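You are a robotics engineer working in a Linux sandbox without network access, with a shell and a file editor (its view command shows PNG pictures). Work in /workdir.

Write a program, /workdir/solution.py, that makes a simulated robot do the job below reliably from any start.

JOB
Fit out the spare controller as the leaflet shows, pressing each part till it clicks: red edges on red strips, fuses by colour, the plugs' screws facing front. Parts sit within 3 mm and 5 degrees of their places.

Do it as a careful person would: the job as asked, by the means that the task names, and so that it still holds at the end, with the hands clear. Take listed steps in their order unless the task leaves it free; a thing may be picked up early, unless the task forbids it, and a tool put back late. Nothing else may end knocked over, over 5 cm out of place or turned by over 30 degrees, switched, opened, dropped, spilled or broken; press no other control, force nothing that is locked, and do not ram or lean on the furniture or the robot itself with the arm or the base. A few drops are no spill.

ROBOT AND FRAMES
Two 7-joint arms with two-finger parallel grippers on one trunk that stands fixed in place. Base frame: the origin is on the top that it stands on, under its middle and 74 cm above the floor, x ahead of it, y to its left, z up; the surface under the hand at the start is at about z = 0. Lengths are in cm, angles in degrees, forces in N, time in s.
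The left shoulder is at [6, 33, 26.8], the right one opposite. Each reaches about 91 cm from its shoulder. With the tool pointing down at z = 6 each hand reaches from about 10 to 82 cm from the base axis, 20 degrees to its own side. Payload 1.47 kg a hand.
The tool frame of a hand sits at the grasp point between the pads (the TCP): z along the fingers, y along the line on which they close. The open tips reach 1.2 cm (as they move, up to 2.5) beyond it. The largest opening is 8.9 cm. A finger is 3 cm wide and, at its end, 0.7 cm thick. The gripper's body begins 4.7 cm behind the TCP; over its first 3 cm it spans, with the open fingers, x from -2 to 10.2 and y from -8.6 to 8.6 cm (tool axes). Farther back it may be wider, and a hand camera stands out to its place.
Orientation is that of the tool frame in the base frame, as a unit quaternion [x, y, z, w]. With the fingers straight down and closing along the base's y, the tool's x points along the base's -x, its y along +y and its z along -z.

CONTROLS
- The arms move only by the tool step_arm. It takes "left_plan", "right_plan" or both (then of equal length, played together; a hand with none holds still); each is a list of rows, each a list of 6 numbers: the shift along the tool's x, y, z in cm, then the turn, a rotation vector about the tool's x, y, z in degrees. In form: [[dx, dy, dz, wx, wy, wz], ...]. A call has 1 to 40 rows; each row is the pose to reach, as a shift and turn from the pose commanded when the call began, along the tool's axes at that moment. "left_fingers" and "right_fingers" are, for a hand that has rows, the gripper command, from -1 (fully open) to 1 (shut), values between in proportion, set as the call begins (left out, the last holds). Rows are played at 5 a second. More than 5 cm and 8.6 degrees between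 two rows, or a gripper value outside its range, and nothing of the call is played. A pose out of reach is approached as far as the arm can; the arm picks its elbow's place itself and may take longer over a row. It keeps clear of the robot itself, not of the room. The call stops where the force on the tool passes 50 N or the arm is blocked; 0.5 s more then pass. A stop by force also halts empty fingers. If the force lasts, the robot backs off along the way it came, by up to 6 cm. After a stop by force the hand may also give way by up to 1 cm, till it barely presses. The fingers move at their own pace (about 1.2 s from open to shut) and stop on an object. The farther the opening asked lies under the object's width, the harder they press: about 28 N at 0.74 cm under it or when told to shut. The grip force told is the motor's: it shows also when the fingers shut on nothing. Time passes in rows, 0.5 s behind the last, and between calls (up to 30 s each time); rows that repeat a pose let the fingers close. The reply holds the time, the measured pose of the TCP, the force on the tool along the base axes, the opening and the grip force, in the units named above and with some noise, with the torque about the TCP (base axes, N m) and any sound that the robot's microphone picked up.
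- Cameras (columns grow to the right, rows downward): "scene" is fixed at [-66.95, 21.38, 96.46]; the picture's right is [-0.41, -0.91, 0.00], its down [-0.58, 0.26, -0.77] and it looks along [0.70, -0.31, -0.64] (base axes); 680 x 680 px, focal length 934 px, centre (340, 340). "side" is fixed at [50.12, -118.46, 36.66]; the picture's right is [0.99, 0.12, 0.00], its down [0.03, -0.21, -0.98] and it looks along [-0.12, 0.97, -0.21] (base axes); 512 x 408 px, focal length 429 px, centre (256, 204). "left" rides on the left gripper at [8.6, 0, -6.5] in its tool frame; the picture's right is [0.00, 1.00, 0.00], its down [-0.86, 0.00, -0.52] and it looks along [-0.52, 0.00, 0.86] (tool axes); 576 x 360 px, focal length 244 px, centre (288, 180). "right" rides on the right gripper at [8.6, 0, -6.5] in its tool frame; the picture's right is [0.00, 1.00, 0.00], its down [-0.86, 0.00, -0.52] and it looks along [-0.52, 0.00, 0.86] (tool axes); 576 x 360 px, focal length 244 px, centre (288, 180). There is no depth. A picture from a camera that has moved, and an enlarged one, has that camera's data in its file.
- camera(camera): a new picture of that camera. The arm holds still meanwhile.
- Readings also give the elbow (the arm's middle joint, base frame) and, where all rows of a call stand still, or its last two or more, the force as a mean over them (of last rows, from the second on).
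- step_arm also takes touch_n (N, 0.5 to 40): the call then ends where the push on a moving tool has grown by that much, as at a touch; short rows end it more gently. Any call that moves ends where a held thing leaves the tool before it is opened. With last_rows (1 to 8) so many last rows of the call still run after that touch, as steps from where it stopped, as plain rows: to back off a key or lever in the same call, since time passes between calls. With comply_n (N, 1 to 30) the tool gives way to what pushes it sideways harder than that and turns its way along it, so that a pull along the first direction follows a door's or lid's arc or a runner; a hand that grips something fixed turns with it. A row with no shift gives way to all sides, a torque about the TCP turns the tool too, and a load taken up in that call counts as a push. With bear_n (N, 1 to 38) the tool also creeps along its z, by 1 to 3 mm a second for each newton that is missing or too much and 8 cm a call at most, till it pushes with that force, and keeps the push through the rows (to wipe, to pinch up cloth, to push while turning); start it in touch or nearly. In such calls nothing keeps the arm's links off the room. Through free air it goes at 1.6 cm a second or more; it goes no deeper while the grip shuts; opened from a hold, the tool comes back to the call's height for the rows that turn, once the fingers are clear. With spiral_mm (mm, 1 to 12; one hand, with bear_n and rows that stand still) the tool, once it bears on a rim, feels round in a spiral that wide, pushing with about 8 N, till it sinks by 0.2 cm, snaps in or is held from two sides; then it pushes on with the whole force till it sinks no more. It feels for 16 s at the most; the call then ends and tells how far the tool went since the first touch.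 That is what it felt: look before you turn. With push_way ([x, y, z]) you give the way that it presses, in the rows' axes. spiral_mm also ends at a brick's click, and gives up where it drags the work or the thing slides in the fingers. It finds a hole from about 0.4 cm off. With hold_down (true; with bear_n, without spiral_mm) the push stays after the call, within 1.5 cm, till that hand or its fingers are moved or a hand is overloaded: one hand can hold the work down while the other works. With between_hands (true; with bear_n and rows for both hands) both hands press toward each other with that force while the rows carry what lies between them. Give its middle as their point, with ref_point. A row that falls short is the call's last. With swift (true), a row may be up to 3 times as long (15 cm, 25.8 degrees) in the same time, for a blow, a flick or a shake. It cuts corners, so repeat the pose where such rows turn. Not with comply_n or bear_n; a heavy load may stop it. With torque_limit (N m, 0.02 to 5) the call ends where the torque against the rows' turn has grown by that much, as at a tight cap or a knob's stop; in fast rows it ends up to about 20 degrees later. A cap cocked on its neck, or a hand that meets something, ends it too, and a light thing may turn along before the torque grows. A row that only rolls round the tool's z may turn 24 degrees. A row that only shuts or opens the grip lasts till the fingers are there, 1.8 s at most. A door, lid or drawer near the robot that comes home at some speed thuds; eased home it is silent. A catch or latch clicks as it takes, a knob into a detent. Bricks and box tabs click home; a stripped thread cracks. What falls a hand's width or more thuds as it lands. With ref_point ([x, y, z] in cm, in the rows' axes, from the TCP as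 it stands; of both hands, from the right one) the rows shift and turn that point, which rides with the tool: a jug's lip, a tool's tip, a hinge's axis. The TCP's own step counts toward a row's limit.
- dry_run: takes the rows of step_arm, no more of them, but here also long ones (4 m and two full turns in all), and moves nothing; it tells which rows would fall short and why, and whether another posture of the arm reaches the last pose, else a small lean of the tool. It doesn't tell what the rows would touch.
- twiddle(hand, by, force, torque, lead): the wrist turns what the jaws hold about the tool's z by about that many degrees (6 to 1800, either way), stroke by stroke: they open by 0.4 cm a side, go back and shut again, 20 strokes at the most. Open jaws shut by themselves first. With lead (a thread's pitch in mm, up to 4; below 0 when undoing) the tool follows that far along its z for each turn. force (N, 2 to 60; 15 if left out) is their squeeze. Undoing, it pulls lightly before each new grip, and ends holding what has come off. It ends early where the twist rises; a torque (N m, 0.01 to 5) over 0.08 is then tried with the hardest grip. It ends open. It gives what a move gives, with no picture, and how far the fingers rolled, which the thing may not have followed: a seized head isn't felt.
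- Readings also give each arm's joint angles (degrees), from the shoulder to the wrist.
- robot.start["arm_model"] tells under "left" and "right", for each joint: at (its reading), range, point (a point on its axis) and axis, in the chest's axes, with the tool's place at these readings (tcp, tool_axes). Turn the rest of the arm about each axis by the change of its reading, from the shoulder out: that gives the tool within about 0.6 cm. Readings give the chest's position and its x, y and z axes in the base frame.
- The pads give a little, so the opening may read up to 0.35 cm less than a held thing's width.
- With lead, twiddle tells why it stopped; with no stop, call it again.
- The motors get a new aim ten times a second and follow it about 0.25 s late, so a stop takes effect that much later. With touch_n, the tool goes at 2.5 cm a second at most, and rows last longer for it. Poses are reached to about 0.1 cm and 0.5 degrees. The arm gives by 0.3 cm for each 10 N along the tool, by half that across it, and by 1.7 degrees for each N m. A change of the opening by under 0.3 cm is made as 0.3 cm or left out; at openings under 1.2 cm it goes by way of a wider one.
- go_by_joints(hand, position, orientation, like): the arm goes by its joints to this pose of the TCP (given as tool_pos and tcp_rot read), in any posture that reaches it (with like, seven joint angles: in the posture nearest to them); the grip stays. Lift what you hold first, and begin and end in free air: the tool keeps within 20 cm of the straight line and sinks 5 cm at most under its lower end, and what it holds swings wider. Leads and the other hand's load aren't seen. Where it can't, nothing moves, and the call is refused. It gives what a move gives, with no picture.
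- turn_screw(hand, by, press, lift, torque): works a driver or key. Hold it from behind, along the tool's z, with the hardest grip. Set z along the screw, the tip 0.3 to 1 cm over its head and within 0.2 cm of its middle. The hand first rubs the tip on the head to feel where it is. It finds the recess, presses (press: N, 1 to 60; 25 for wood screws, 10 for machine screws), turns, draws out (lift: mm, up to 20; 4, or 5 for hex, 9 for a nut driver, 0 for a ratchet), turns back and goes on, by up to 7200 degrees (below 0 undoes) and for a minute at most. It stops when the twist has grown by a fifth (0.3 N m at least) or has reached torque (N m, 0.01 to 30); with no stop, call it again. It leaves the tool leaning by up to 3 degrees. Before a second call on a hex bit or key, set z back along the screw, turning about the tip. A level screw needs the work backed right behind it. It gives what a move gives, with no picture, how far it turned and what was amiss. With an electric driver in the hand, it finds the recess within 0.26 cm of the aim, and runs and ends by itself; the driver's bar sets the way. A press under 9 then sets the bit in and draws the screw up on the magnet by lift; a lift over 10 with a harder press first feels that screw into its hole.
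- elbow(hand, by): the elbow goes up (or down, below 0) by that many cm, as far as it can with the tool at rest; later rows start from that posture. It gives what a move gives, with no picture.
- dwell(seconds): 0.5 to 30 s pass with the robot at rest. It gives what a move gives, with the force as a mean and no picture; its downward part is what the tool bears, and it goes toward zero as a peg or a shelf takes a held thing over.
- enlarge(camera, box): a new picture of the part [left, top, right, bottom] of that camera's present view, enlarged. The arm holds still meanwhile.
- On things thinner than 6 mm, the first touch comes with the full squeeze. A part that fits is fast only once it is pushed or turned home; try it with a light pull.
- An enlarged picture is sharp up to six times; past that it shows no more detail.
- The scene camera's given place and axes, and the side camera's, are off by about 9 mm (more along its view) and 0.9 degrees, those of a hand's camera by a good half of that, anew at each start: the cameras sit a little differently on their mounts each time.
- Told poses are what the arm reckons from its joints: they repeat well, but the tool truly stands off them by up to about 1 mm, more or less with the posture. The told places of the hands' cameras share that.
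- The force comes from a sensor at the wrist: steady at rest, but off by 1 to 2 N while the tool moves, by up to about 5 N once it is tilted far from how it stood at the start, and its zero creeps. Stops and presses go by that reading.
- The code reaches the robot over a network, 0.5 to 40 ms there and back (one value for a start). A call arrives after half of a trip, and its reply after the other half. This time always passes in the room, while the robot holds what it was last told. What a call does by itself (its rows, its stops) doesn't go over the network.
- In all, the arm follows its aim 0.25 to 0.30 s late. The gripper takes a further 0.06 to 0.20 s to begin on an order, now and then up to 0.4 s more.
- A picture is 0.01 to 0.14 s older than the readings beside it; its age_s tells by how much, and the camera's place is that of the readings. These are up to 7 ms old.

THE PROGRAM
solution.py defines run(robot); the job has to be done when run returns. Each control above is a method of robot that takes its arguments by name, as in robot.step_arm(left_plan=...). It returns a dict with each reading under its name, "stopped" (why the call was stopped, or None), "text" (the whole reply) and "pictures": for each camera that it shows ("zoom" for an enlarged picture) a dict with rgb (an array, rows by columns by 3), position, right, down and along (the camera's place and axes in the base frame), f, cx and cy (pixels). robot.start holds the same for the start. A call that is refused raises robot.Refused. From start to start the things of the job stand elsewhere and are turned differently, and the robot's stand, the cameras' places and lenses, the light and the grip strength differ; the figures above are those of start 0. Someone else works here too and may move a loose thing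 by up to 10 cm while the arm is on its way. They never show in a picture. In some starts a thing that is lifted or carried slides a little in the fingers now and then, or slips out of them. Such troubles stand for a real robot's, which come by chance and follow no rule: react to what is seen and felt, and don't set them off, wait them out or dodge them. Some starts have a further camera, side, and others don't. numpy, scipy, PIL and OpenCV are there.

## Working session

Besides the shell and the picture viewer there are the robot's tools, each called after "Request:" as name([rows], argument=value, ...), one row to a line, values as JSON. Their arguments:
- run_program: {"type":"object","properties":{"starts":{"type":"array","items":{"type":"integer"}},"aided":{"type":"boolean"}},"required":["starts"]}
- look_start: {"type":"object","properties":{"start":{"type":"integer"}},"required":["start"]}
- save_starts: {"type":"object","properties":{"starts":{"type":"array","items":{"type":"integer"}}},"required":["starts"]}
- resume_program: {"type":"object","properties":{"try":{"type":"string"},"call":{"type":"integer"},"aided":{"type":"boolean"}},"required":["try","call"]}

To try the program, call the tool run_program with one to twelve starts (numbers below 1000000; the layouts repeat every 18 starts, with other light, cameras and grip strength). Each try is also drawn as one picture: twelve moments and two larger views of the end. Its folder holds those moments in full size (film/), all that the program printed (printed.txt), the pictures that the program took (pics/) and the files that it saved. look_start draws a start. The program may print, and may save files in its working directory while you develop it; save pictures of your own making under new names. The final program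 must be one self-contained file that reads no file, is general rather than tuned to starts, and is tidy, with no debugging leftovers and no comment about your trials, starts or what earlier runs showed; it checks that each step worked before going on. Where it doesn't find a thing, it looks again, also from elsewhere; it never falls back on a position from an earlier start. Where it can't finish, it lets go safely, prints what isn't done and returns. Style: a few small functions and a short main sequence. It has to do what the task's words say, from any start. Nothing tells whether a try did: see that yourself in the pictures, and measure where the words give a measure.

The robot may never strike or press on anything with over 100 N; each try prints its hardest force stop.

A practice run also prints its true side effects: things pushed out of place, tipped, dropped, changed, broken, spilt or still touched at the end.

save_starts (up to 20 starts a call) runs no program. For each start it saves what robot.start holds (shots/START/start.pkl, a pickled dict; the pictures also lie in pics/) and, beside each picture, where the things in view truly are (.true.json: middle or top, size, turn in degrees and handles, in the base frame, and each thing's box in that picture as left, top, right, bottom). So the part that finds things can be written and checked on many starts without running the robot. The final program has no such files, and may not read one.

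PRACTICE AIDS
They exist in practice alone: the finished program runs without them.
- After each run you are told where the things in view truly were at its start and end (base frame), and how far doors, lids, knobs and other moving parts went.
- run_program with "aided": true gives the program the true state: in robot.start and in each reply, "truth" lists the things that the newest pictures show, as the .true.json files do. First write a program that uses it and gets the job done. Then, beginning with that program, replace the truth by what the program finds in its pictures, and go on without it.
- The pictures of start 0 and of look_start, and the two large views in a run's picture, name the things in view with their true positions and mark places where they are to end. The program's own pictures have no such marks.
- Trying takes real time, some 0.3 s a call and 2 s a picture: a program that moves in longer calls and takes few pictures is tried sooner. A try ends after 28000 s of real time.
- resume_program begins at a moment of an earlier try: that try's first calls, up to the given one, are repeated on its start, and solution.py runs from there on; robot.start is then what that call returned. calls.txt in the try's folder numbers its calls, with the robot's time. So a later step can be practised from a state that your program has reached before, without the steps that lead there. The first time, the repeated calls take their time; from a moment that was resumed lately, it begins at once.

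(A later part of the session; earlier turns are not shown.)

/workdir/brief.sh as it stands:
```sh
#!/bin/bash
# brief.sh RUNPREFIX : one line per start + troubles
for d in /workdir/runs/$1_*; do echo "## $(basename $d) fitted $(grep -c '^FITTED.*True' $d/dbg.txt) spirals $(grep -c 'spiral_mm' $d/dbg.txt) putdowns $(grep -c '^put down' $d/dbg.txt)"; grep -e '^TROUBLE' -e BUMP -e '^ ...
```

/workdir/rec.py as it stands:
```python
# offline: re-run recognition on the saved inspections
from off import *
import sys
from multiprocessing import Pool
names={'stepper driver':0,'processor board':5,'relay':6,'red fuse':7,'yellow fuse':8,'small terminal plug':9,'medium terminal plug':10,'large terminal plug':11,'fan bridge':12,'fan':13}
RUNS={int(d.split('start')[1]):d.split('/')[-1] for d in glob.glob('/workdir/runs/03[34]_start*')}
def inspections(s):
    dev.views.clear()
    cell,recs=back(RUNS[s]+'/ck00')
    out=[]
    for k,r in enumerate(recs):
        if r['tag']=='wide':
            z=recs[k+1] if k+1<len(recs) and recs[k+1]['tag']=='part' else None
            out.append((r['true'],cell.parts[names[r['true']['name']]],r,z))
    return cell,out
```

Request:
run_program(starts=[62,63,64,65,66,67,68,69])

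```text
start 62: the program ran to its end; ended at 1868 s after 1024 calls; force stops 0; side effects: none; picture: runs/059_start62/film.png
truly, at the start (base frame, cm): stepper driver middle [31.0, 14.4, 0.7], turned -90.0 degrees; stepper driver middle [31.7, 5.8, 0.7], turned -146.0 degrees; stepper driver middle [41.3, -7.4, 0.7], turned -157.0 degrees; stepper driver middle [42.2, 16.6, 0.7], turned -115.0 degrees; stepper driver middle [42.9, 28.6, 0.7], turned -49.0 degrees; processor board middle [38.5, 4.7, 0.7], turned 4.0 degrees; relay middle [34.2, 21.1, 0.9], turned -105.0 degrees; red fuse middle [18.8, -49.4, 0.2], turned 16.0 degrees; yellow fuse middle [42.1, -31.8, 0.2], turned 78.0 degrees; small terminal plug middle [34.5, -28.9, 1.1], turned -101.0 degrees; medium terminal plug middle [39.4, -25.4, 1.1], turned -116.0 degrees; large terminal plug middle [42.2, -14.8, 0.7], turned -107.0 degrees; fan bridge middle [28.1, -18.0, 2.2], turned 174.0 degrees; fan middle [14.3, -24.1, 0.8], turned 20.0 degrees; controller leaflet middle [57.4, -13.0, 13.3], turned -90.0 degrees; fuse holder middle [30.5, -44.5, 0.6], turned -90.0 degrees
truly, at the end (base frame, cm): stepper driver middle [29.3, -15.8, 2.6], turned -90.0 degrees; stepper driver middle [29.3, -7.4, 2.6], turned -90.0 degrees; stepper driver middle [29.3, -10.2, 2.6], turned -90.0 degrees; stepper driver middle [29.3, -13.0, 2.6], turned -90.0 degrees; stepper driver middle [29.3, -18.6, 2.6], turned -90.0 degrees; processor board middle [24.5, -7.6, 2.1], turned -91.0 degrees; relay middle [24.5, -13.8, 3.0], turned -90.0 degrees; red fuse middle [24.5, -17.6, 2.4], turned 90.0 degrees; yellow fuse middle [24.5, -20.4, 2.4], turned 90.0 degrees; small terminal plug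 middle [33.5, -7.4, 2.4], turned -89.0 degrees; medium terminal plug middle [33.5, -12.2, 2.4], turned -90.0 degrees; large terminal plug middle [33.5, -18.0, 2.4], turned -90.0 degrees; fan bridge middle [29.3, -13.0, 3.4], turned -90.0 degrees; fan middle [29.3, -13.0, 5.8], turned -1.0 degrees; whale rib middle [19.5, 46.7, 5.1], turned 0.0 degrees; fuse holder middle [30.5, -44.5, 0.6], turned -90.0 degrees

start 63: the program ran to its end; ended at 2021 s after 1106 calls; force stops 0; side effects: none; picture: runs/059_start63/film.png
truly, at the start (base frame, cm): stepper driver middle [24.0, 27.7, 0.7], turned 140.0 degrees; stepper driver middle [19.8, -8.4, 0.7], turned 150.0 degrees; stepper driver middle [32.6, 3.3, 0.7], turned 109.0 degrees; stepper driver middle [37.4, 5.8, 0.7], turned -81.0 degrees; stepper driver middle [16.2, 3.5, 0.7], turned -169.0 degrees; processor board middle [41.0, 12.5, 0.7], turned 17.0 degrees; relay middle [41.2, 0.3, 0.9], turned -106.0 degrees; red fuse middle [43.3, -57.9, 0.2], turned -128.0 degrees; yellow fuse middle [23.6, -32.0, 1.4], turned -116.0 degrees; small terminal plug middle [32.6, -37.6, 1.1], turned -94.0 degrees; medium terminal plug middle [18.8, -16.9, 1.1], turned -77.0 degrees; large terminal plug middle [38.8, -25.7, 0.7], turned -121.0 degrees; fan bridge middle [39.8, -40.4, 2.2], turned 99.0 degrees; fan middle [14.7, -41.2, 0.8], turned -33.0 degrees; controller leaflet middle [58.0, -19.0, 13.3], turned -97.0 degrees; fuse holder middle [22.8, -33.8, 0.6], turned -116.0 degrees
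truly, at the end (base frame, cm): stepper driver middle [29.3, -18.6, 2.6], turned -91.0 degrees; stepper driver middle [29.3, -10.2, 2.7], turned -90.0 degrees; stepper driver middle [29.3, -13.0, 2.6], turned -90.0 degrees; stepper driver middle [29.3, -7.4, 2.6], turned -90.0 degrees; stepper driver middle [29.3, -15.8, 2.6], turned -90.0 degrees; processor board middle [24.5, -7.6, 2.1], turned -90.0 degrees; relay middle [24.5, -13.8, 3.0], turned -90.0 degrees; red fuse middle [24.5, -17.6, 2.4], turned 90.0 degrees; yellow fuse middle [24.5, -20.4, 2.4], turned 90.0 degrees; small terminal plug middle [33.5, -7.4, 2.4], turned -90.0 degrees; medium terminal plug middle [33.5, -12.2, 2.4], turned -90.0 degrees; large terminal plug middle [33.5, -18.0, 2.4], turned -90.0 degrees; fan bridge middle [29.3, -13.0, 3.4], turned 90.0 degrees; fan middle [29.3, -13.0, 5.8], turned 0.0 degrees; fuse holder middle [22.8, -33.8, 0.6], turned -116.0 degrees; whale rib middle [19.5, 46.7, 5.1], turned 0.0 degrees
yellow fuse: the hand finds no way to the seat of the yellow fuse
fan: the fan is no longer where it was

start 64: the program ran to its end; ended at 2158 s after 1178 calls; force stops 0; side effects: none; picture: runs/059_start64/film.png
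truly, at the start (base frame, cm): stepper driver middle [24.8, 20.3, 0.7], turned 163.0 degrees; stepper driver middle [35.1, 7.1, 0.7], turned 3.0 degrees; stepper driver middle [41.8, -16.3, 0.7], turned 178.0 degrees; stepper driver middle [9.7, -0.4, 0.7], turned 94.0 degrees; stepper driver middle [39.8, -9.9, 0.7], turned 107.0 degrees; processor board middle [44.4, 14.9, 0.7], turned 11.0 degrees; relay middle [44.5, 0.6, 0.9], turned 172.0 degrees; red fuse middle [37.6, -38.9, 0.2], turned -26.0 degrees; yellow fuse middle [20.9, -27.0, 0.2], turned -6.0 degrees; small terminal plug middle [37.1, -31.7, 1.1], turned -61.0 degrees; medium terminal plug middle [30.7, -28.0, 0.7], turned -46.0 degrees; large terminal plug middle [43.0, -27.7, 0.7], turned -135.0 degrees; fan bridge middle [47.9, -42.7, 2.2], turned 180.0 degrees; fan middle [14.9, -39.2, 0.8], turned 29.0 degrees; controller leaflet middle [61.4, -5.8, 13.3], turned -87.0 degrees; fuse holder middle [30.5, -44.5, 0.6], turned -90.0 degrees
truly, at the end (base frame, cm): stepper driver middle [29.3, -15.8, 2.6], turned -90.0 degrees; stepper driver middle [29.3, -13.0, 2.7], turned -90.0 degrees; stepper driver middle [29.3, -7.4, 2.6], turned -90.0 degrees; stepper driver middle [29.3, -10.2, 2.6], turned -90.0 degrees; stepper driver middle [29.3, -18.6, 2.7], turned -90.0 degrees; processor board middle [24.5, -7.6, 2.1], turned -90.0 degrees; relay middle [24.5, -13.8, 3.0], turned 90.0 degrees; red fuse middle [24.5, -17.6, 2.4], turned 90.0 degrees; yellow fuse middle [24.5, -20.4, 2.4], turned -89.0 degrees; small terminal plug middle [33.5, -7.4, 2.4], turned -90.0 degrees; medium terminal plug middle [33.5, -12.2, 2.4], turned -91.0 degrees; large terminal plug middle [33.5, -18.0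, 2.4], turned -90.0 degrees; fan bridge middle [29.3, -13.0, 3.4], turned -90.0 degrees; fan middle [29.3, -13.0, 5.8], turned 0.0 degrees; whale rib middle [19.5, 46.7, 5.1], turned 0.0 degrees; fuse holder middle [30.5, -44.5, 0.6], turned -90.0 degrees
stepper driver 3: the stepper driver 3 slipped out of the fingers
4-pole plug: the 4-pole plug slipped out of the fingers

start 65: the program ran to its end; ended at 1736 s after 978 calls; force stops 0; side effects: none; picture: runs/059_start65/film.png
truly, at the start (base frame, cm): stepper driver middle [36.4, 21.5, 0.7], turned -20.0 degrees; stepper driver middle [40.5, -7.9, 0.7], turned -163.0 degrees; stepper driver middle [42.5, -19.1, 0.7], turned 3.0 degrees; stepper driver middle [16.8, -12.5, 0.7], turned -120.0 degrees; stepper driver middle [36.3, -28.3, 0.7], turned 9.0 degrees; processor board middle [18.3, 11.9, 0.7], turned -106.0 degrees; relay middle [33.9, 26.7, 0.9], turned -144.0 degrees; red fuse middle [37.2, -38.9, 0.2], turned -160.0 degrees; yellow fuse middle [26.9, -34.9, 0.2], turned -166.0 degrees; small terminal plug middle [19.4, -26.3, 1.1], turned -109.0 degrees; medium terminal plug middle [28.6, -28.2, 0.7], turned 12.0 degrees; large terminal plug middle [38.3, -18.8, 1.1], turned -90.0 degrees; fan bridge middle [46.8, -47.1, 2.2], turned -9.0 degrees; fan middle [12.9, -22.8, 0.8], turned -19.0 degrees; controller leaflet middle [57.8, -11.8, 13.3], turned -88.0 degrees; fuse holder middle [30.5, -44.5, 0.6], turned -90.0 degrees
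truly, at the end (base frame, cm): stepper driver middle [29.3, -15.8, 2.6], turned -90.0 degrees; stepper driver middle [29.3, -10.2, 2.6], turned -90.0 degrees; stepper driver middle [29.3, -18.6, 2.6], turned -90.0 degrees; stepper driver middle [29.3, -7.4, 2.6], turned -90.0 degrees; stepper driver middle [29.3, -13.0, 2.6], turned -90.0 degrees; processor board middle [24.5, -7.5, 2.1], turned -90.0 degrees; relay middle [24.5, -13.8, 3.0], turned 90.0 degrees; red fuse middle [24.5, -17.6, 2.4], turned 90.0 degrees; yellow fuse middle [24.5, -20.4, 2.4], turned 90.0 degrees; small terminal plug middle [33.5, -7.4, 2.4], turned -90.0 degrees; medium terminal plug middle [33.5, -12.2, 2.4], turned -89.0 degrees; large terminal plug middle [33.5, -18.0, 2.4], turned -90.0 degrees; fan bridge middle [29.3, -13.0, 3.4], turned 90.0 degrees; fan middle [29.3, -13.0, 5.8], turned 0.0 degrees; whale rib middle [19.5, 46.7, 5.1], turned 0.0 degrees; fuse holder middle [30.5, -44.5, 0.6], turned -90.0 degrees

start 66: the program ran to its end; ended at 2309 s after 1227 calls; force stops 0; side effects: none; picture: runs/059_start66/film.png
truly, at the start (base frame, cm): stepper driver middle [20.4, 8.7, 0.7], turned -162.0 degrees; stepper driver middle [26.0, 11.6, 0.7], turned 45.0 degrees; stepper driver middle [16.7, -20.0, 0.7], turned -112.0 degrees; stepper driver middle [16.6, -11.3, 0.7], turned 132.0 degrees; stepper driver middle [32.5, 9.5, 0.7], turned -79.0 degrees; processor board middle [36.0, -4.8, 0.7], turned -113.0 degrees; relay middle [39.4, -11.9, 0.9], turned 66.0 degrees; red fuse middle [50.4, -43.8, 1.4], turned -37.0 degrees; yellow fuse middle [38.4, -35.2, 0.2], turned -97.0 degrees; small terminal plug middle [53.7, -35.2, 0.7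], turned -112.0 degrees; medium terminal plug middle [40.3, -39.2, 1.1], turned -29.0 degrees; large terminal plug middle [50.4, -28.9, 1.1], turned -45.0 degrees; fan bridge middle [54.0, -24.3, 2.2], turned -37.0 degrees; fan middle [59.9, -41.7, 0.8], turned 142.0 degrees; controller leaflet middle [57.1, -3.5, 13.3], turned -49.0 degrees; fuse holder middle [48.8, -42.6, 0.6], turned -37.0 degrees
truly, at the end (base frame, cm): stepper driver middle [35.4, -22.3, 2.7], turned -45.0 degrees; stepper driver middle [33.5, -20.3, 2.6], turned -44.0 degrees; stepper driver middle [37.4, -24.2, 2.6], turned -45.0 degrees; stepper driver middle [29.5, -16.3, 2.6], turned -45.0 degrees; stepper driver middle [31.5, -18.3, 2.6], turned -44.0 degrees; processor board middle [26.2, -19.8, 2.2], turned -45.0 degrees; relay middle [30.6, -24.3, 3.0], turned -44.0 degrees; red fuse middle [33.3, -26.9, 2.4], turned -45.0 degrees; yellow fuse middle [35.3, -28.9, 2.4], turned 135.0 degrees; small terminal plug middle [32.5, -13.4, 2.4], turned -45.0 degrees; medium terminal plug middle [35.9, -16.7, 2.4], turned -45.0 degrees; large terminal plug middle [40.0, -20.8, 2.4], turned -45.0 degrees; fan bridge middle [33.5, -20.3, 3.4], turned -45.0 degrees; fan middle [33.5, -20.3, 5.8], turned 135.0 degrees
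stepper driver 2: the stepper driver 2 slipped out of the fingers
stepper driver 5: the stepper driver 5 slipped out of the fingers
6-pole plug: the 6-pole plug slipped out of the fingers

start 67: the program ran to its end; ended at 1412 s after 1359 calls; force stops 0; side effects: none; picture: runs/059_start67/film.png
truly, at the start (base frame, cm): stepper driver middle [46.6, -3.0, 0.7], turned -169.0 degrees; stepper driver middle [13.4, -14.2, 0.7], turned 20.0 degrees; stepper driver middle [32.3, 5.8, 0.7], turned 102.0 degrees; stepper driver middle [36.6, 15.9, 0.7], turned -102.0 degrees; stepper driver middle [38.8, 0.6, 0.7], turned -127.0 degrees; processor board middle [42.0, 22.2, 0.7], turned 110.0 degrees; relay middle [26.2, -1.9, 0.9], turned -104.0 degrees; red fuse middle [24.3, -54.9, 0.2], turned -56.0 degrees; yellow fuse middle [32.6, -42.8, 1.4], turned -86.0 degrees; small terminal plug middle [23.1, -32.3, 1.1], turned -116.0 degrees; medium terminal plug middle [20.3, -27.1, 1.1], turned -102.0 degrees; large terminal plug middle [43.0, -23.9, 1.1], turned -72.0 degrees; fan bridge middle [42.4, -38.5, 2.2], turned -101.0 degrees; fan middle [38.2, -56.8, 0.8], turned 176.0 degrees; controller leaflet middle [60.9, -14.5, 13.3], turned -93.0 degrees; fuse holder middle [32.7, -44.8, 0.6], turned -86.0 degrees
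truly, at the end (base frame, cm): stepper driver middle [29.3, -10.2, 2.6], turned -90.0 degrees; stepper driver middle [29.3, -7.4, 2.6], turned -90.0 degrees; stepper driver middle [29.3, -13.0, 2.6], turned -89.0 degrees; stepper driver middle [29.3, -15.8, 2.6], turned -90.0 degrees; stepper driver middle [73.6, 9.6, 0.7], turned -92.0 degrees; processor board middle [42.0, 22.2, 0.7], turned 110.0 degrees; relay middle [26.2, -1.9, 0.9], turned -104.0 degrees; red fuse middle [24.3, -54.9, 0.2], turned -56.0 degrees; yellow fuse middle [32.6, -42.8, 1.4], turned -86.0 degrees; small terminal plug middle [23.1, -32.3, 1.1], turned -116.0 degrees; medium terminal plug middle [20.3, -27.1, 1.1], turned -102.0 degrees; large terminal plug middle [43.0, -23.9, 1.1], turned -72.0 degrees; fan bridge middle [42.4, -38.5, 2.2], turned -101.0 degrees; fan middle [38.2, -56.8, 0.8], turned 176.0 degrees; whale rib middle [19.5, 46.7, 5.1], turned 0.0 degrees; fuse holder middle [32.7, -44.8, 0.6], turned -86.0 degrees
stepper driver 1: the stepper driver 1 slipped out of the fingers
stepper driver 5: the stepper driver 5 is nowhere to be found
stepper driver 5: the stepper driver 5 is nowhere to be found
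stepper driver 5: the stepper driver 5 is nowhere to be found
stepper driver 5: the stepper driver 5 is nowhere to be found
stepper driver 5: the stepper driver 5 is nowhere to be found
stepper driver 5: the stepper driver 5 is nowhere to be found
stepper driver 5: the stepper driver 5 is nowhere to be found
stepper driver 5: the stepper driver 5 is nowhere to be found
stepper driver 5: the stepper driver 5 is nowhere to be found
stepper driver 5: the stepper driver 5 is nowhere to be found
Stopped: the stepper driver 5 could not be handled. Not fitted: stepper driver 5, processor board, relay, red fuse, yellow fuse, 3-pole plug, 4-pole plug, 6-pole plug, fan bridge, fan

start 68: the program ran to its end; ended at 2000 s after 1089 calls; force stops 0; side effects: none; picture: runs/059_start68/film.png
truly, at the start (base frame, cm): stepper driver middle [36.7, -1.1, 0.7], turned 48.0 degrees; stepper driver middle [20.2, 18.8, 0.7], turned -172.0 degrees; stepper driver middle [9.5, -3.5, 0.7], turned 39.0 degrees; stepper driver middle [45.0, -11.5, 0.7], turned 94.0 degrees; stepper driver middle [25.1, 3.1, 0.7], turned -125.0 degrees; processor board middle [15.3, 10.3, 0.7], turned -111.0 degrees; relay middle [26.5, 28.4, 0.9], turned -19.0 degrees; red fuse middle [42.2, -40.0, 0.2], turned 172.0 degrees; yellow fuse middle [42.1, -22.7, 0.2], turned -92.0 degrees; small terminal plug middle [19.6, -24.3, 1.1], turned -32.0 degrees; medium terminal plug middle [34.8, -18.9, 1.1], turned -19.0 degrees; large terminal plug middle [41.1, -14.6, 1.1], turned -11.0 degrees; fan bridge middle [55.5, -25.7, 2.2], turned 113.0 degrees; fan middle [29.8, -36.4, 0.8], turned 62.0 degrees; controller leaflet middle [48.9, 7.3, 13.3], turned -40.0 degrees; fuse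 holder middle [46.0, -31.1, 0.6], turned -45.0 degrees
truly, at the end (base frame, cm): stepper driver middle [24.8, -11.7, 2.6], turned -44.0 degrees; stepper driver middle [26.8, -13.6, 2.6], turned -45.0 degrees; stepper driver middle [20.9, -7.7, 2.6], turned -45.0 degrees; stepper driver middle [22.9, -9.7, 2.6], turned -45.0 degrees; stepper driver middle [18.9, -5.7, 2.6], turned -45.0 degrees; processor board middle [15.6, -9.2, 2.2], turned -45.0 degrees; relay middle [20.0, -13.6, 3.0], turned -45.0 degrees; red fuse middle [22.7, -16.3, 2.4], turned -45.0 degrees; yellow fuse middle [24.7, -18.3, 2.4], turned 135.0 degrees; small terminal plug middle [21.9, -2.7, 2.4], turned -45.0 degrees; medium terminal plug middle [25.2, -6.1, 2.4], turned -45.0 degrees; large terminal plug middle [29.3, -10.2, 2.4], turned -45.0 degrees; fan bridge middle [22.8, -9.7, 3.4], turned 135.0 degrees; fan middle [22.8, -9.7, 5.8], turned 135.0 degrees; controller leaflet middle [48.9, 7.3, 13.3], turned -40.0 degrees; fuse holder middle [46.0, -31.1, 0.6], turned -45.0 degrees
3-pole plug: the 3-pole plug slipped out of the fingers

start 69: the program ran to its end; ended at 2014 s after 1098 calls; force stops 0; side effects: none; picture: runs/059_start69/film.png
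truly, at the start (base frame, cm): stepper driver middle [6.3, 8.2, 0.7], turned 130.0 degrees; stepper driver middle [25.9, 25.2, 0.7], turned 23.0 degrees; stepper driver middle [27.4, 6.8, 0.7], turned 36.0 degrees; stepper driver middle [29.9, 0.8, 0.7], turned 53.0 degrees; stepper driver middle [28.1, 17.5, 0.7], turned -69.0 degrees; processor board middle [28.3, 40.5, 0.7], turned -94.0 degrees; relay middle [38.2, 41.0, 0.9], turned 64.0 degrees; red fuse middle [20.8, -23.6, 0.2], turned -100.0 degrees; yellow fuse middle [21.2, -27.2, 1.4], turned -91.0 degrees; small terminal plug middle [10.1, -12.5, 1.1], turned -65.0 degrees; medium terminal plug middle [29.6, -5.1, 1.1], turned -107.0 degrees; large terminal plug middle [31.8, -9.8, 1.1], turned -102.0 degrees; fan bridge middle [33.0, -26.9, 2.2], turned -20.0 degrees; fan middle [15.2, -26.0, 0.8], turned -171.0 degrees; controller leaflet middle [50.5, 9.6, 13.3], turned -89.0 degrees; fuse holder middle [21.2, -29.2, 0.6], turned -91.0 degrees
truly, at the end (base frame, cm): stepper driver middle [19.3, 4.2, 2.6], turned -90.0 degrees; stepper driver middle [19.3, 1.4, 2.6], turned -90.0 degrees; stepper driver middle [19.3, 9.8, 2.6], turned -90.0 degrees; stepper driver middle [19.3, 7.0, 2.6], turned -90.0 degrees; stepper driver middle [19.3, 12.6, 2.6], turned -90.0 degrees; processor board middle [14.5, 12.4, 2.1], turned -89.0 degrees; relay middle [14.5, 6.2, 3.0], turned 91.0 degrees; red fuse middle [14.5, 2.4, 2.4], turned 90.0 degrees; yellow fuse middle [14.5, -0.4, 2.4], turned -90.0 degrees; small terminal plug middle [23.5, 12.6, 2.4], turned -90.0 degrees; medium terminal plug middle [23.5, 7.8, 2.4], turned -90.0 degrees; large terminal plug middle [23.5, 2.0, 2.4], turned -90.0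 degrees; fan bridge middle [19.3, 7.0, 3.4], turned 90.0 degrees; fan middle [19.3, 7.0, 5.8], turned -90.0 degrees; fuse holder middle [21.2, -29.0, 0.6], turned -91.0 degrees; controller leaflet middle [50.5, 9.6, 13.3], turned -89.0 degrees
stepper driver 4: no hand can get at the stepper driver 4
```

```bash
cd /workdir; ./brief.sh 059; grep -h -c ELBOW runs/059_*/dbg.txt; grep -h ELBOW runs/059_*/dbg.txt | sort -k5 -n -r | head -20; echo; grep NEAR runs/059_*/dbg.txt | sort -k7 -n | head -20
```

```text
## 059_start62 fitted 14 spirals 0 putdowns 2
## 059_start63 fitted 14 spirals 1 putdowns 3
TROUBLE yellow fuse the hand finds no way to the seat of the yellow fuse t=1182
   ~ step_arm #992 t=1835.5 ['stopped in row 2 (right hand): the held thing left the tool; the commanded pose is now the measured ']
TROUBLE fan the fan is no longer where it was t=1879
## 059_start64 fitted 14 spirals 0 putdowns 4
   ~ go_by_joints #272 t=429.0 ['heard: thud', 'stopped (left hand): the held thing left the tool; the commanded pose is now the measured one']
TROUBLE stepper driver 3 the stepper driver 3 slipped out of the fingers t=429
   ~ go_by_joints #875 t=1578.9 ['heard: thud', 'stopped (right hand): the held thing left the tool; the commanded pose is now the measured one']
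TROUBLE 4-pole plug the 4-pole plug slipped out of the fingers t=1579
   ~ step_arm #1092 t=2016.4 ['stopped in row 7 (right hand): the held thing left the tool; the commanded pose is now the measured ']
## 059_start65 fitted 14 spirals 0 putdowns 1
## 059_start66 fitted 14 spirals 0 putdowns 3
   ~ go_by_joints #176 t=253.4 ['stopped (left hand): the held thing left the tool; the commanded pose is now the measured one']
TROUBLE stepper driver 2 the stepper driver 2 slipped out of the fingers t=253
   ~ step_arm #404 t=671.5 ['stopped in row 3 (left hand): the held thing left the tool; the commanded pose is now the measured o']
TROUBLE stepper driver 5 the stepper driver 5 slipped out of the fingers t=672
   ~ step_arm #898 t=1651.4 ['stopped in row 3 (right hand): the held thing left the tool; the commanded pose is now the measured ']
TROUBLE 6-pole plug the 6-pole plug slipped out of the fingers t=1651
   ~ step_arm #1173 t=2221.9 ['stopped in row 4 (right hand): the held thing left the tool; the commanded pose is now the measured ']
## 059_start67 fitted 4 spirals 0 putdowns 0
   ~ go_by_joints #130 t=168.0 ['heard: thud', 'stopped (right hand): the held thing left the tool; the commanded pose is now the measured one']
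TROUBLE stepper driver 1 the stepper driver 1 slipped out of the fingers t=168
TROUBLE stepper driver 5 the stepper driver 5 is nowhere to be found t=660
## 059_start68 fitted 14 spirals 1 putdowns 2
   ~ go_by_joints #730 t=1312.8 ['stopped (left hand): the held thing left the tool; the commanded pose is now the measured one']
TROUBLE 3-pole plug the 3-pole plug slipped out of the fingers t=1313
   ~ step_arm #1007 t=1880.8 ['stopped in row 3 (right hand): the held thing left the tool; the commanded pose is now the measured ']
## 059_start69 fitted 14 spirals 0 putdowns 4
TROUBLE stepper driver 4 no hand can get at the stepper driver 4 t=564
5
9
6
8
7
1
7
6
   ELBOW right #665 elbow 13.1 tool 6.0 gap 16.2 [  1.9 -46.6   4.8 174.4  54.   31.1  64.3]
   ELBOW right #418 elbow 12.6 tool 6.0 gap 16.5 [  2.2 -44.3   1.4 174.2  58.7  31.3  56.7]
   ELBOW right #111 elbow 12.6 tool 6.0 gap 16.6 [  2.6 -44.5   1.6 174.3  58.5  31.   57.2]
   ELBOW left #204 elbow 11.4 tool 7.2 gap 26.6 [  58.   -26.6    2.8  167.6  -20.9   33.8 -102.4]
   ELBOW left #731 elbow 11.2 tool 5.9 gap 20.5 [ 40.3 -18.7  -1.8 175.7 -17.3 -25.6 143.7]
   ELBOW left #777 elbow 11.1 tool 5.9 gap 21.5 [ 48.  -18.6  -7.9 175.9 -11.7 -25.4 138.5]
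   ELBOW left #351 elbow 10.9 tool 6.0 gap 13.5 [ 38.5 -13.6  -5.1 175.6 -24.9 -33.2 145.4]
   ELBOW left #345 elbow 10.9 tool 6.0 gap 18.8 [ 38.6 -13.7  -5.7 175.4 -25.6 -32.9 145.9]
   ELBOW left #287 elbow 10.9 tool 6.0 gap 13.7 [ 37.3 -13.4  -4.1 175.4 -25.1 -33.3 -34. ]
   ELBOW left #238 elbow 10.9 tool 6.0 gap 18.6 [ 36.8 -13.7  -2.6 175.8 -23.7 -33.2 145.3]
   ELBOW left #218 elbow 10.9 tool 6.0 gap 19.1 [ 42.  -13.5  -7.5 175.9 -21.8 -33.5 -36.6]
   ELBOW left #205 elbow 10.9 tool 6.0 gap 13.2 [ 41.4 -14.   -7.8 175.5 -23.8 -32.1 -35.3]
   ELBOW left #197 elbow 10.9 tool 6.0 gap 18.2 [ 33.7 -13.3  -1.6 175.1 -27.9 -33.4 148.3]
   ELBOW left #130 elbow 10.9 tool 6.0 gap 18.9 [ 39.5 -13.9  -5.9 175.6 -24.1 -32.7 -34.7]
   ELBOW left #193 elbow 10.8 tool 6.0 gap 18.6 [ 38.8 -13.1  -5.8 175.3 -25.5 -33.4 -34.1]
   ELBOW left #126 elbow 10.8 tool 6.0 gap 18.3 [ 34.5 -13.3  -2.  175.1 -26.8 -33.1 -32.4]
   ELBOW left #480 elbow 10.7 tool 6.0 gap 13.4 [ 38.8 -13.   -6.1 175.4 -25.6 -33.5 -34.3]
   ELBOW left #260 elbow 10.6 tool 6.0 gap 18.8 [ 39.  -13.6  -5.4 175.3 -24.4 -32.6 145.5]
   ELBOW left #544 elbow 10.4 tool 7.1 gap 12.2 [-17.8 -37.9  -1.  173.2  -0.9  44.2 -21.4]
   ELBOW right #759 elbow 10.2 tool 6.9 gap 20.5 [ 17.  -38.6  -1.4 173.2  -2.1  45.7 -84.2]

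runs/059_start65/dbg.txt:   NEAR left step_arm #922 10 2.0 [ 80.2  27.7   1.9 118.9  13.9  22.3 140.5]
runs/059_start65/dbg.txt:   NEAR left step_arm #925 10 2.1 [ 80.3  26.2   1.6 119.4  13.7  23.4 140.7]
runs/059_start65/dbg.txt:   NEAR left step_arm #921 10 2.2 [ 80.8  23.7   0.8 120.2  12.6  25.1 141.6]
runs/059_start69/dbg.txt:   NEAR left step_arm #806 12 2.2 [ 82.9  16.8   1.8 131.7  -0.5  31.3 110.2]
runs/059_start66/dbg.txt:   NEAR left step_arm #397 10 2.4 [ 81.4  18.6   1.9 128.3  -0.4  33.8  10.8]
runs/059_start67/dbg.txt:   NEAR right go_by_joints #1229 10 2.4 [-21.3 -41.4  57.3 100.4  19.1 130.2 149.6]
runs/059_start65/dbg.txt:   NEAR left step_arm #919 10 2.7 [ 81.   20.5   0.4 121.1  12.1  27.4 142.2]
runs/059_start68/dbg.txt:   NEAR left go_by_joints #943 12 2.8 [ 81.3  11.9   4.  115.6 -26.3  67.2 128.9]
```

View /workdir/runs/059_start67/film.png

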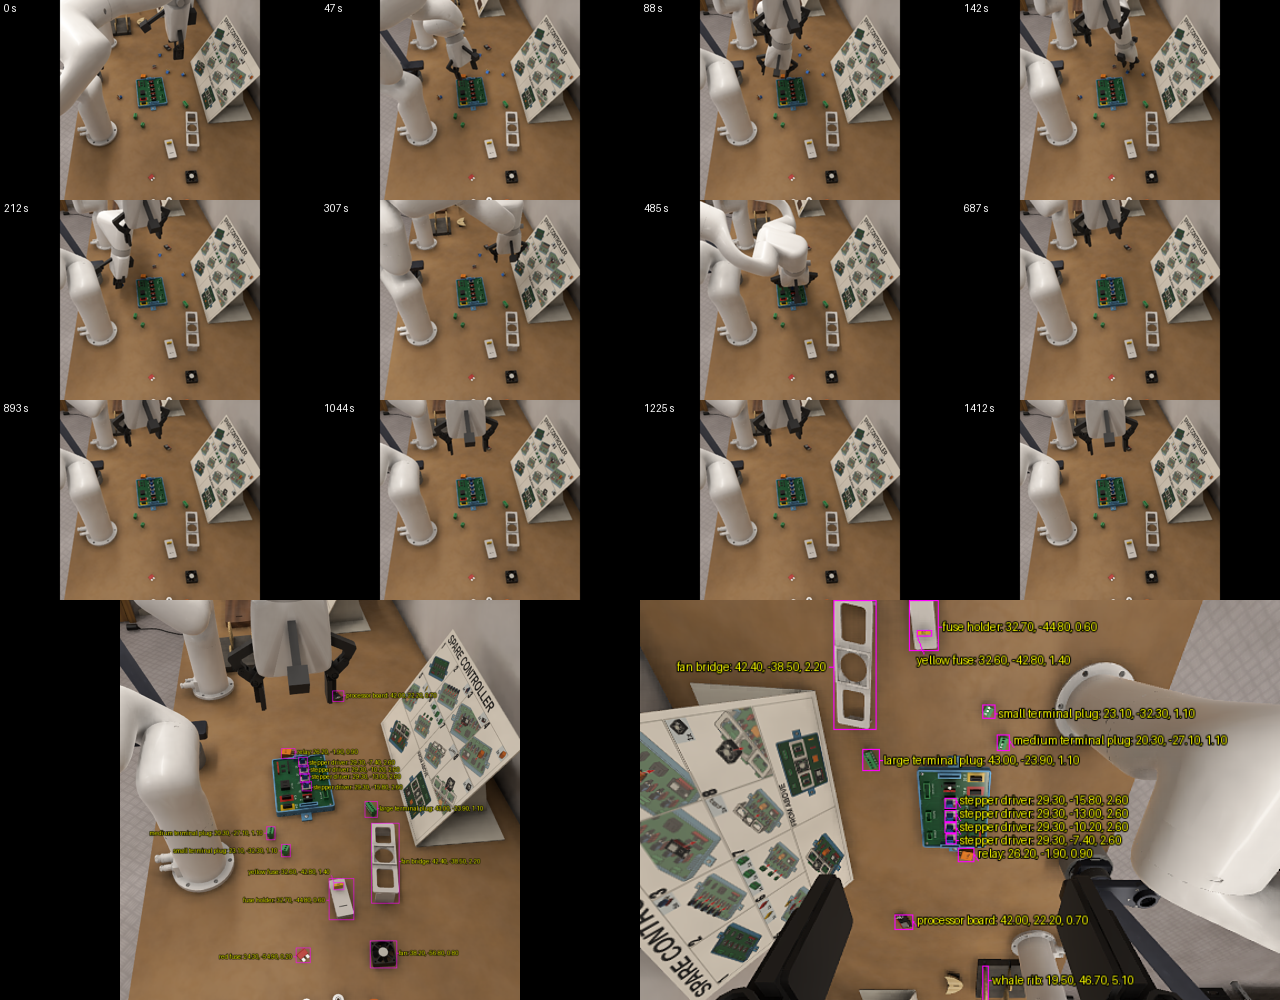

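```bash
cd /workdir && sed -n 118,134p runs/059_start67/calls.txt | cut -c1-330; grep -n -B8 -A25 "slipped" runs/059_start67/dbg.txt | grep -v guess | cut -c1-200 | head -50; cat /tmp/pstat2.py | head -30; cat drops.py | head -30
```

```text
118 149.9 s step_arm
119 152.6 s go_by_joints
120 154.7 s go_by_joints
121 156.8 s go_by_joints
122 156.8 s enlarge
123 156.8 s enlarge
124 158.7 s step_arm
125 160.5 s step_arm
126 161.8 s step_arm
127 162.9 s step_arm
128 164.5 s step_arm
129 166.4 s go_by_joints
130 168.0 s go_by_joints
131 168.9 s step_arm
132 170.1 s step_arm
133 171.8 s step_arm
134 174.7 s go_by_joints
88-hover left [ 0.   -0.06  0.01  0.11  0.08  0.16] share 0.93 tilt 15
89-grasp 2.04 2.03 27.4 [-0.6 -1.1 -0.4]
90-track [[-0.03, 0.05, -0.01, -0.13, -0.75, -0.52], [-0.0, 0.0, -0.0, 0.0, -0.0, -0.0], [0.03, -0.01, 0.03, -0.01, 0.01, -0.0]] [0.861 0.442]
91-   [o001]
92-facing stepper driver 1 2 False 1.310
93-take 1.32 1.3 [-1.   0.8  1.4] [1.2 1.5 1.7] [0. 0. 0. 0. 0. 0.]
94-REFUSED right [ 35.9  12.    2.2 146.7 -46.8 -35.2  -2.2] [ 41.787   0.016   1.093 149.328 -23.318   2.442  67.757]
95-   ~ go_by_joints #130 t=168.0 ['heard: thud', 'stopped (right hand): the held thing left the tool; the commanded pose is now the measured one']
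96:TROUBLE stepper driver 1 the stepper driver 1 slipped out of the fingers t=168
97-strays [] []
import glob,re,os,sys
pat=sys.argv[1]
for d in sorted(glob.glob('/workdir/runs/%s*'%pat)):
    t=open(d+'/dbg.txt').read()
    print('##',os.path.basename(d))
    for sec in t.split('===== ')[1:]:
        name=sec[:sec.index(' t=')]
        if len(sys.argv)>2 and not re.search(sys.argv[2],name): continue
        out=[];z0=0
        for l in sec.splitlines():
            if l.startswith('lined'): z0=float(re.findall(r'\[(.*?)\]',l)[1].split()[2])
            b=re.match(r'  bear (\d+) (\S+ )?(\{.*?\}) \[(.*?)\]',l)
            if b:
                v=[float(x) for x in b.group(4).split()]
                out.append('%s%s%s:%.2f'%(b.group(1),'s' if 'spiral' in b.group(3) else '','r' if b.group(2) and float(b.group(2)) else '',v[2]-z0))
            elif l.startswith('seated'):
                v=[float(x) for x in re.search(r'\[(.*?)\]',l).group(1).split()]
                out.append('<z%.2f rx%.0f ry%.0f>'%(v[2],v[3],v[4]))
            elif ('snap' in l or 'click' in l) and '~' in l: out.append('SNAP'+(' '+re.search(r'at (\d+) N',l).group(1)+'N' if 'limit at' in l else ''))
            elif 'limit at' in l and '~' in l: out.append('STOP'+re.search(r'at (\d+) N',l).group(1))
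            elif 'left the tool' in l: out.append('LEFT')
            elif l.startswith('TROUBLE'): out.append('TROUBLE')
        print('  %-9s'%name[-9:],' '.join(out)[:260])
from off import *
from rec import names
def cases(run):
    dev.views.clear()
    cell,recs=back(run+'/ck00');out=[];refs=[];last=None
    for k,r in enumerate(recs):
        if r['tag']=='ref':
            refs=(refs+[r])[-2:];last=None
        if r['tag']=='again' and last!=r['part']:
            pair=[r]+[x for x in recs[k+1:k+2] if x['tag']=='again' and abs(x['told']-r['told']).max()>1]
            last=r['part'];out.append((r['part'],refs,pair))
    return cell,out
def truth(r):
    t=r['truth'];return t['things'] if isinstance(t,dict) else t
def setup(cell,r):
    for p,f in zip(cell.parts,r['fitted']): p.fitted=f
if __name__=='__main__':
    allc={}
    for run in sys.argv[1:]:
        cell,cs=cases(run);pickle.dump(cs,open(f'v/drops_{run}.pkl','wb'));ims=[]
        for name,refs,pair in cs:
            setup(cell,pair[0])
            loose=[x for x in truth(pair[0]) if cell.off_controller(np.array(x['centre']))<2 and (x.get('tilt',0)>8 or abs((x['yaw']-untwist(cell.board)[5]+45)%90-45)>4)]
            print(run,name,len(pair),[(x['name'],carry(inv(cell.board),np.array(x['centre'],float)).round(1).tolist(),x.get('tilt')) for x in loose])
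            if not loose: continue
            row=[]
            for e,r in zip(refs,pair):
                e=view_of(cell,e);v=view_of(cell,r);v.blank_unchanged(e)
                im=v.rgb.copy();im[v.bench]//=3
                cv2.putText(im,name,(110,20),0,.6,(255,255,0),1);row.append(im[:,100:476])
```

```bash
cd /workdir && ls runs/059_start67 | grep -v '^o[0-9]' | head -30; ls runs/059_start67/film runs/059_start67/pics | head -30; for d in runs/0{38,39,40,41,42,43,44,45,58,59}_*; do [ -f $d/dbg.txt ] && grep -v -e guess -e "^  bear" $d/dbg.txt | grep -A7 -B1 "TROUBLE.*slipped" | grep -e "left the tool" -e TROUBLE -e inspect -e "^stray " | cut -c1-130 | sed "s|^|$(basename $d) |"; done | head -150
```

```text
calls.txt
ck00.pkl
ck00hover.pkl
ck01.pkl
ck01hover.pkl
ck02.pkl
ck02hover.pkl
ck03.pkl
ck03hover.pkl
ck04.pkl
dbg.txt
field.npy
film
film.png
pics
printed.txt
solution.py
views.pkl
runs/059_start67/film:
00_0s.png
01_47s.png
02_88s.png
03_142s.png
04_212s.png
05_307s.png
06_485s.png
07_687s.png
08_893s.png
09_1044s.png
10_1225s.png
11_1412s.png

runs/059_start67/pics:
000_left.json
000_left.png
000_right.json
000_right.png
000_scene.json
000_scene.png
000_side.json
000_side.png
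005_right.json
005_right.png
006_zoom.json
006_zoom.png
007_zoom.json
007_zoom.png
008_zoom.json
038_start27    ~ go_by_joints #400 t=607.7 ['heard: thud', 'stopped (left hand): the held thing left the tool; the commanded pose is now the m
038_start27 TROUBLE stepper driver 5 the stepper driver 5 slipped out of the fingers t=608
038_start27 inspect left [20.4 -8.5  1. ] stepper driver 5 quality 0.63 t=630
038_start27 inspect left [33.3  6.9  1. ] stepper driver 5 quality 0.72 t=674
038_start28    ~ go_by_joints #179 t=245.6 ['stopped (left hand): the held thing left the tool; the commanded pose is now the measured one']
038_start28 TROUBLE stepper driver 2 the stepper driver 2 slipped out of the fingers t=246
038_start28 inspect right [30.8 -7.6  1. ] stepper driver 2 quality 0.77 t=257
038_start28 TROUBLE stepper driver 2 no hand can get at the stepper driver 2 t=257
038_start28 inspect left [35.7  7.1  1. ] stepper driver 2 quality 0.81 t=285
038_start28    ~ go_by_joints #428 t=637.2 ['heard: thud', 'stopped (left hand): the held thing left the tool; the commanded pose is now the m
038_start28 TROUBLE stepper driver 5 the stepper driver 5 slipped out of the fingers t=637
038_start28 inspect right [ 32.  -16.2   1. ] stepper driver 5 quality 0.13 t=647
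038_start28 inspect right [ 32.  -16.2   1. ] stepper driver 5 quality 0.13 t=653
038_start28 inspect right [ 36.2 -34.1   1. ] stepper driver 5 quality 0.71 t=662
038_start28    ~ step_arm #1281 t=1828.9 ['stopped in row 5 (right hand): the held thing left the tool; the commanded pose is now the measured
038_start28 TROUBLE 4-pole plug the 4-pole plug slipped out of the fingers t=1829
038_start28 inspect right [ 43.1 -27.8   1. ] 6-pole plug quality 0.95 t=1841
038_start28 inspect right [ 34.1 -25.    1. ] 4-pole plug quality 0.75 t=1849
038_start28    ~ go_by_joints #1384 t=2005.8 ['stopped (left hand): the held thing left the tool; the commanded pose is now the measured one']
038_start28 TROUBLE 6-pole plug the 6-pole plug slipped out of the fingers t=2006
038_start28 inspect right [ 29.3 -11.3   1. ] 6-pole plug quality 0.19 t=2019
038_start28 inspect right [ 29.3 -11.3   1. ] 6-pole plug quality 0.19 t=2026
038_start28 TROUBLE 6-pole plug the 6-pole plug is nowhere to be found t=2108
038_start28 TROUBLE 6-pole plug the 6-pole plug is nowhere to be found t=2195
038_start28 TROUBLE 6-pole plug the 6-pole plug is nowhere to be found t=2283
038_start28 TROUBLE 6-pole plug the 6-pole plug is nowhere to be found t=2376
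038_start28 TROUBLE 6-pole plug the 6-pole plug is nowhere to be found t=2471
039_start24    ~ go_by_joints #216 t=338.0 ['stopped (right hand): the held thing left the tool; the commanded pose is now the measured one']
039_start24 TROUBLE stepper driver 2 the stepper driver 2 slipped out of the fingers t=338
039_start24 inspect left [17.6 -0.9  1. ] stepper driver 2 quality 0.91 t=357 False
039_start24    ~ step_arm #2854 t=4895.1 ['stopped in row 5 (left hand): the held thing left the tool; the commanded pose is now the measured 
039_start24 TROUBLE fan the fan slipped out of the fingers t=4895
039_start24 stray [[28.5, -16.4, 5.6], [28.7, -16.3, 5.6]] [ 27.4 -17.8   5.4 -53.5 -83.6 -51. ] quality 0.00
039_start24 inspect left [ 16.  -10.2   1. ] fan quality 0.69 t=4950 False
039_start39    ~ go_by_joints #407 t=663.1 ['heard: thud', 'stopped (left hand): the held thing left the tool; the commanded pose is now the m
039_start39 TROUBLE stepper driver 4 the stepper driver 4 slipped out of the fingers t=663
039_start39 inspect right [47.6 -6.2  1. ] stepper driver 4 quality 0.73 t=690 False
039_start39    ~ step_arm #444 t=726.2 ['stopped in row 1 (left hand): the held thing left the tool; the commanded pose is now the measured o'
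039_start39    ~ go_by_joints #1420 t=1869.1 ['stopped (right hand): the held thing left the tool; the commanded pose is now the measured one'
039_start39 TROUBLE relay the relay slipped out of the fingers t=1869
039_start39 inspect right [ 57.6 -32.1   1. ] relay quality 0.82 t=1883 False
040_start38    ~ go_by_joints #390 t=685.7 ['stopped (right hand): the held thing left the tool; the commanded pose is now the measured one']
040_start38 TROUBLE stepper driver 4 the stepper driver 4 slipped out of the fingers t=686
040_start38 stray [ 26.4 -13.3   2.7  -3.    1.4 -45.4] quality 0.41
040_start38 TROUBLE stepper driver 4 the stepper driver 4 is no longer where it was t=734
040_start38 stray [ 26.4 -13.2   2.2  -0.4  -0.7 -45.6] quality 0.51
040_start38    ~ go_by_joints #913 t=1717.3 ['heard: thud', 'stopped (left hand): the held thing left the tool; the commanded pose is now the 
040_start38 TROUBLE 4-pole plug the 4-pole plug slipped out of the fingers t=1717
040_start38 inspect right [ 36.6 -16.2   1. ] 6-pole plug quality 0.19 t=1733 False
040_start38 inspect right [ 32.6 -27.8   1. ] 6-pole plug quality 0.65 t=1769 False
040_start38 inspect right [ 27.3 -39.1   1. ] 4-pole plug quality 0.73 t=1808 False
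040_start40    ~ step_arm #728 t=1312.8 ['stopped in row 6 (right hand): the held thing left the tool; the commanded pose is now the measured 
040_start40 TROUBLE relay the relay slipped out of the fingers t=1313
040_start40 inspect right [14.6 -0.4  1. ] relay quality 0.77 t=1328 False
040_start40    ~ step_arm #833 t=1469.9 ['stopped in row 6 (right hand): the held thing left the tool; the commanded pose is now the measured 
040_start40 TROUBLE red fuse the red fuse slipped out of the fingers t=1470
040_start40 inspect right [ 51.6 -51.    1. ] red fuse quality 0.91 t=1482 False
040_start40    ~ go_by_joints #861 t=1510.9 ['heard: thud', 'stopped (right hand): the held thing left the tool; the commanded pose is now the
040_start40 TROUBLE red fuse the red fuse slipped out of the fingers t=1511
040_start40 inspect right [ 67.9 -35.6   1. ] red fuse quality 0.88 t=1527 False
040_start43    ~ step_arm #277 t=433.9 ['stopped in row 6 (right hand): the held thing left the tool; the commanded pose is now the measured '
040_start43 TROUBLE stepper driver 2 the stepper driver 2 slipped out of the fingers t=434
040_start43 stray [  16.   -10.3    2.8  119.3 -114.7   47.7] quality 0.12
040_start43 stray [  15.3    3.6    2.9 -138.8   20.7   27.8] quality 0.08
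040_start43 inspect right [7.9 9.2 1. ] stepper driver 2 quality 0.64 t=535 False
040_start44    ~ step_arm #814 t=1367.9 ['stopped in row 1 (left hand): the held thing left the tool; the commanded pose is now the measured o
040_start44 TROUBLE red fuse the red fuse slipped out of the fingers t=1376
040_start44 stray [31.5 -4.9  1.7 14.4 86.3 10.5] quality 0.85
045_start47    ~ go_by_joints #690 t=1081.7 ['heard: thud', 'stopped (left hand): the held thing left the tool; the commanded pose is now the 
045_start47 TROUBLE yellow fuse the yellow fuse slipped out of the fingers t=1082
045_start47 inspect left [38.   4.1  1. ] yellow fuse quality 0.69 t=1113 False
045_start50    ~ go_by_joints #351 t=548.8 ['heard: thud', 'stopped (right hand): the held thing left the tool; the commanded pose is now the 
045_start50 TROUBLE stepper driver 4 the stepper driver 4 slipped out of the fingers t=549
045_start50 inspect right [19.5 18.8  1. ] stepper driver 4 quality 0.69 t=583 False
045_start50    ~ go_by_joints #609 t=996.0 ['heard: thud', 'stopped (right hand): the held thing left the tool; the commanded pose is now the 
045_start50 TROUBLE relay the relay slipped out of the fingers t=996
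045_start50 stray [0. 0. 0. 0. 0. 0.] quality 0.00
045_start50 stray [0. 0. 0. 0. 0. 0.] quality 0.00
045_start50 inspect right [27.3 10.5  1. ] relay quality 0.75 t=1089 False
045_start50    ~ go_by_joints #705 t=1195.8 ['heard: thud', 'stopped (left hand): the held thing left the tool; the commanded pose is now the 
045_start50 TROUBLE relay the relay slipped out of the fingers t=1196
045_start50 inspect right [ 64.1 -43.2   1. ] relay quality 0.13 t=1219 False
045_start50 inspect right [ 64.1 -43.2   1. ] relay quality 0.26 t=1219 True
045_start50 inspect right [ 69.2 -47.6   1. ] relay quality 0.16 t=1255 False
045_start50 inspect right [ 69.2 -47.6   1. ] relay quality 0.25 t=1255 True
045_start50 inspect right [ 73.7 -52.8   1. ] relay quality 0.13 t=1289 False
045_start50 inspect right [ 73.7 -52.8   1. ] relay quality 0.26 t=1289 True
045_start50    ~ step_arm #925 t=1595.1 ['stopped in row 6 (right hand): the held thing left the tool; the commanded pose is now the measured 
045_start50 TROUBLE yellow fuse the yellow fuse slipped out of the fingers t=1595
045_start50 stray [  22.6  -19.1    3.  -129.3  -33.8  -49.7] quality 0.08
045_start50 inspect right [ 41.8 -25.6   1. ] yellow fuse quality 0.70 t=1653 False
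045_start51    ~ go_by_joints #596 t=950.9 ['stopped (left hand): the held thing left the tool; the commanded pose is now the measured one']
045_start51 TROUBLE relay the relay slipped out of the fingers t=951
045_start51 inspect right [ 24.7 -46.    1. ] relay quality 0.23 t=980 False
045_start51 inspect right [ 25.2 -52.8   1. ] relay quality 0.15 t=996 False
045_start51 inspect right [ 24.7 -59.6   1. ] relay quality 0.20 t=1010 False
045_start51 inspect left [29.8 43.5  1. ] relay quality 0.62 t=1033 False
045_start51    ~ go_by_joints #840 t=1343.3 ['heard: thud', 'stopped (left hand): the held thing left the tool; the commanded pose is now the 
045_start51 TROUBLE red fuse the red fuse slipped out of the fingers t=1343
045_start51 inspect right [39.2 -0.7  1. ] red fuse quality 0.79 t=1381 False
058_start54    ~ step_arm #795 t=1376.0 ['hardest press of base, trunk or arm so far: 99 N', 'stopped in row 3 (left hand): the held thing lef
058_start54 TROUBLE 3-pole plug the 3-pole plug slipped out of the fingers t=1376
058_start54    ~ go_by_joints #878 t=1575.8 ['heard: thud', 'hardest press of base, trunk or arm so far: 99 N', 'stopped (left hand): the held
058_start54 TROUBLE 3-pole plug the 3-pole plug slipped out of the fingers t=1576
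058_start59    ~ go_by_joints #320 t=507.1 ['stopped (right hand): the held thing left the tool; the commanded pose is now the measured one']
058_start59 TROUBLE stepper driver 4 the stepper driver 4 slipped out of the fingers t=507
058_start59 inspect right [12.6 22.2  1. ] stepper driver 4 quality 0.76 t=525 False
058_start59    ~ step_arm #355 t=568.5 ['stopped in row 6 (right hand): the held thing left the tool; the commanded pose is now the measured '
058_start59 TROUBLE stepper driver 4 the stepper driver 4 slipped out of the fingers t=568
058_start59 inspect left [24.9 26.3  1. ] stepper driver 4 quality 0.69 t=593 False
059_start64    ~ go_by_joints #272 t=429.0 ['heard: thud', 'stopped (left hand): the held thing left the tool; the commanded pose is now the m
059_start64 TROUBLE stepper driver 3 the stepper driver 3 slipped out of the fingers t=429
059_start64 inspect left [35.8  7.2  1. ] stepper driver 3 quality 0.82 t=450 False
059_start64    ~ go_by_joints #875 t=1578.9 ['heard: thud', 'stopped (right hand): the held thing left the tool; the commanded pose is now the
059_start64 TROUBLE 4-pole plug the 4-pole plug slipped out of the fingers t=1579
059_start64 inspect right [ 42.9 -27.6   1. ] 6-pole plug quality 0.87 t=1597 False
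059_start64 inspect left [39.4  8.   1. ] 4-pole plug quality 0.73 t=1635 False
059_start66    ~ go_by_joints #176 t=253.4 ['stopped (left hand): the held thing left the tool; the commanded pose is now the measured one']
059_start66 TROUBLE stepper driver 2 the stepper driver 2 slipped out of the fingers t=253
059_start66 inspect left [32.6  8.9  1. ] stepper driver 2 quality 0.72 t=277 False
059_start66    ~ step_arm #404 t=671.5 ['stopped in row 3 (left hand): the held thing left the tool; the commanded pose is now the measured o'
059_start66 TROUBLE stepper driver 5 the stepper driver 5 slipped out of the fingers t=672
059_start66 stray [  38.6  -20.8    3.4  100.4 -114.6   30.1] quality 0.86
059_start66    ~ step_arm #898 t=1651.4 ['stopped in row 3 (right hand): the held thing left the tool; the commanded pose is now the measured 
059_start66 TROUBLE 6-pole plug the 6-pole plug slipped out of the fingers t=1651
059_start66 stray [  37.7  -20.4    2.1   51.5  -93.  -100.2] quality 0.33
059_start67    ~ go_by_joints #130 t=168.0 ['heard: thud', 'stopped (right hand): the held thing left the tool; the commanded pose is now the 
059_start67 TROUBLE stepper driver 1 the stepper driver 1 slipped out of the fingers t=168
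059_start67 inspect left [ 14.  -13.9   1. ] stepper driver 1 quality 0.89 t=186 False
059_start68    ~ go_by_joints #730 t=1312.8 ['stopped (left hand): the held thing left the tool; the commanded pose is now the measured one']
059_start68 TROUBLE 3-pole plug the 3-pole plug slipped out of the fingers t=1313
059_start68 stray [  24.6   -1.9    0.9   40.9 -102.3 -103.1] quality 0.80
```

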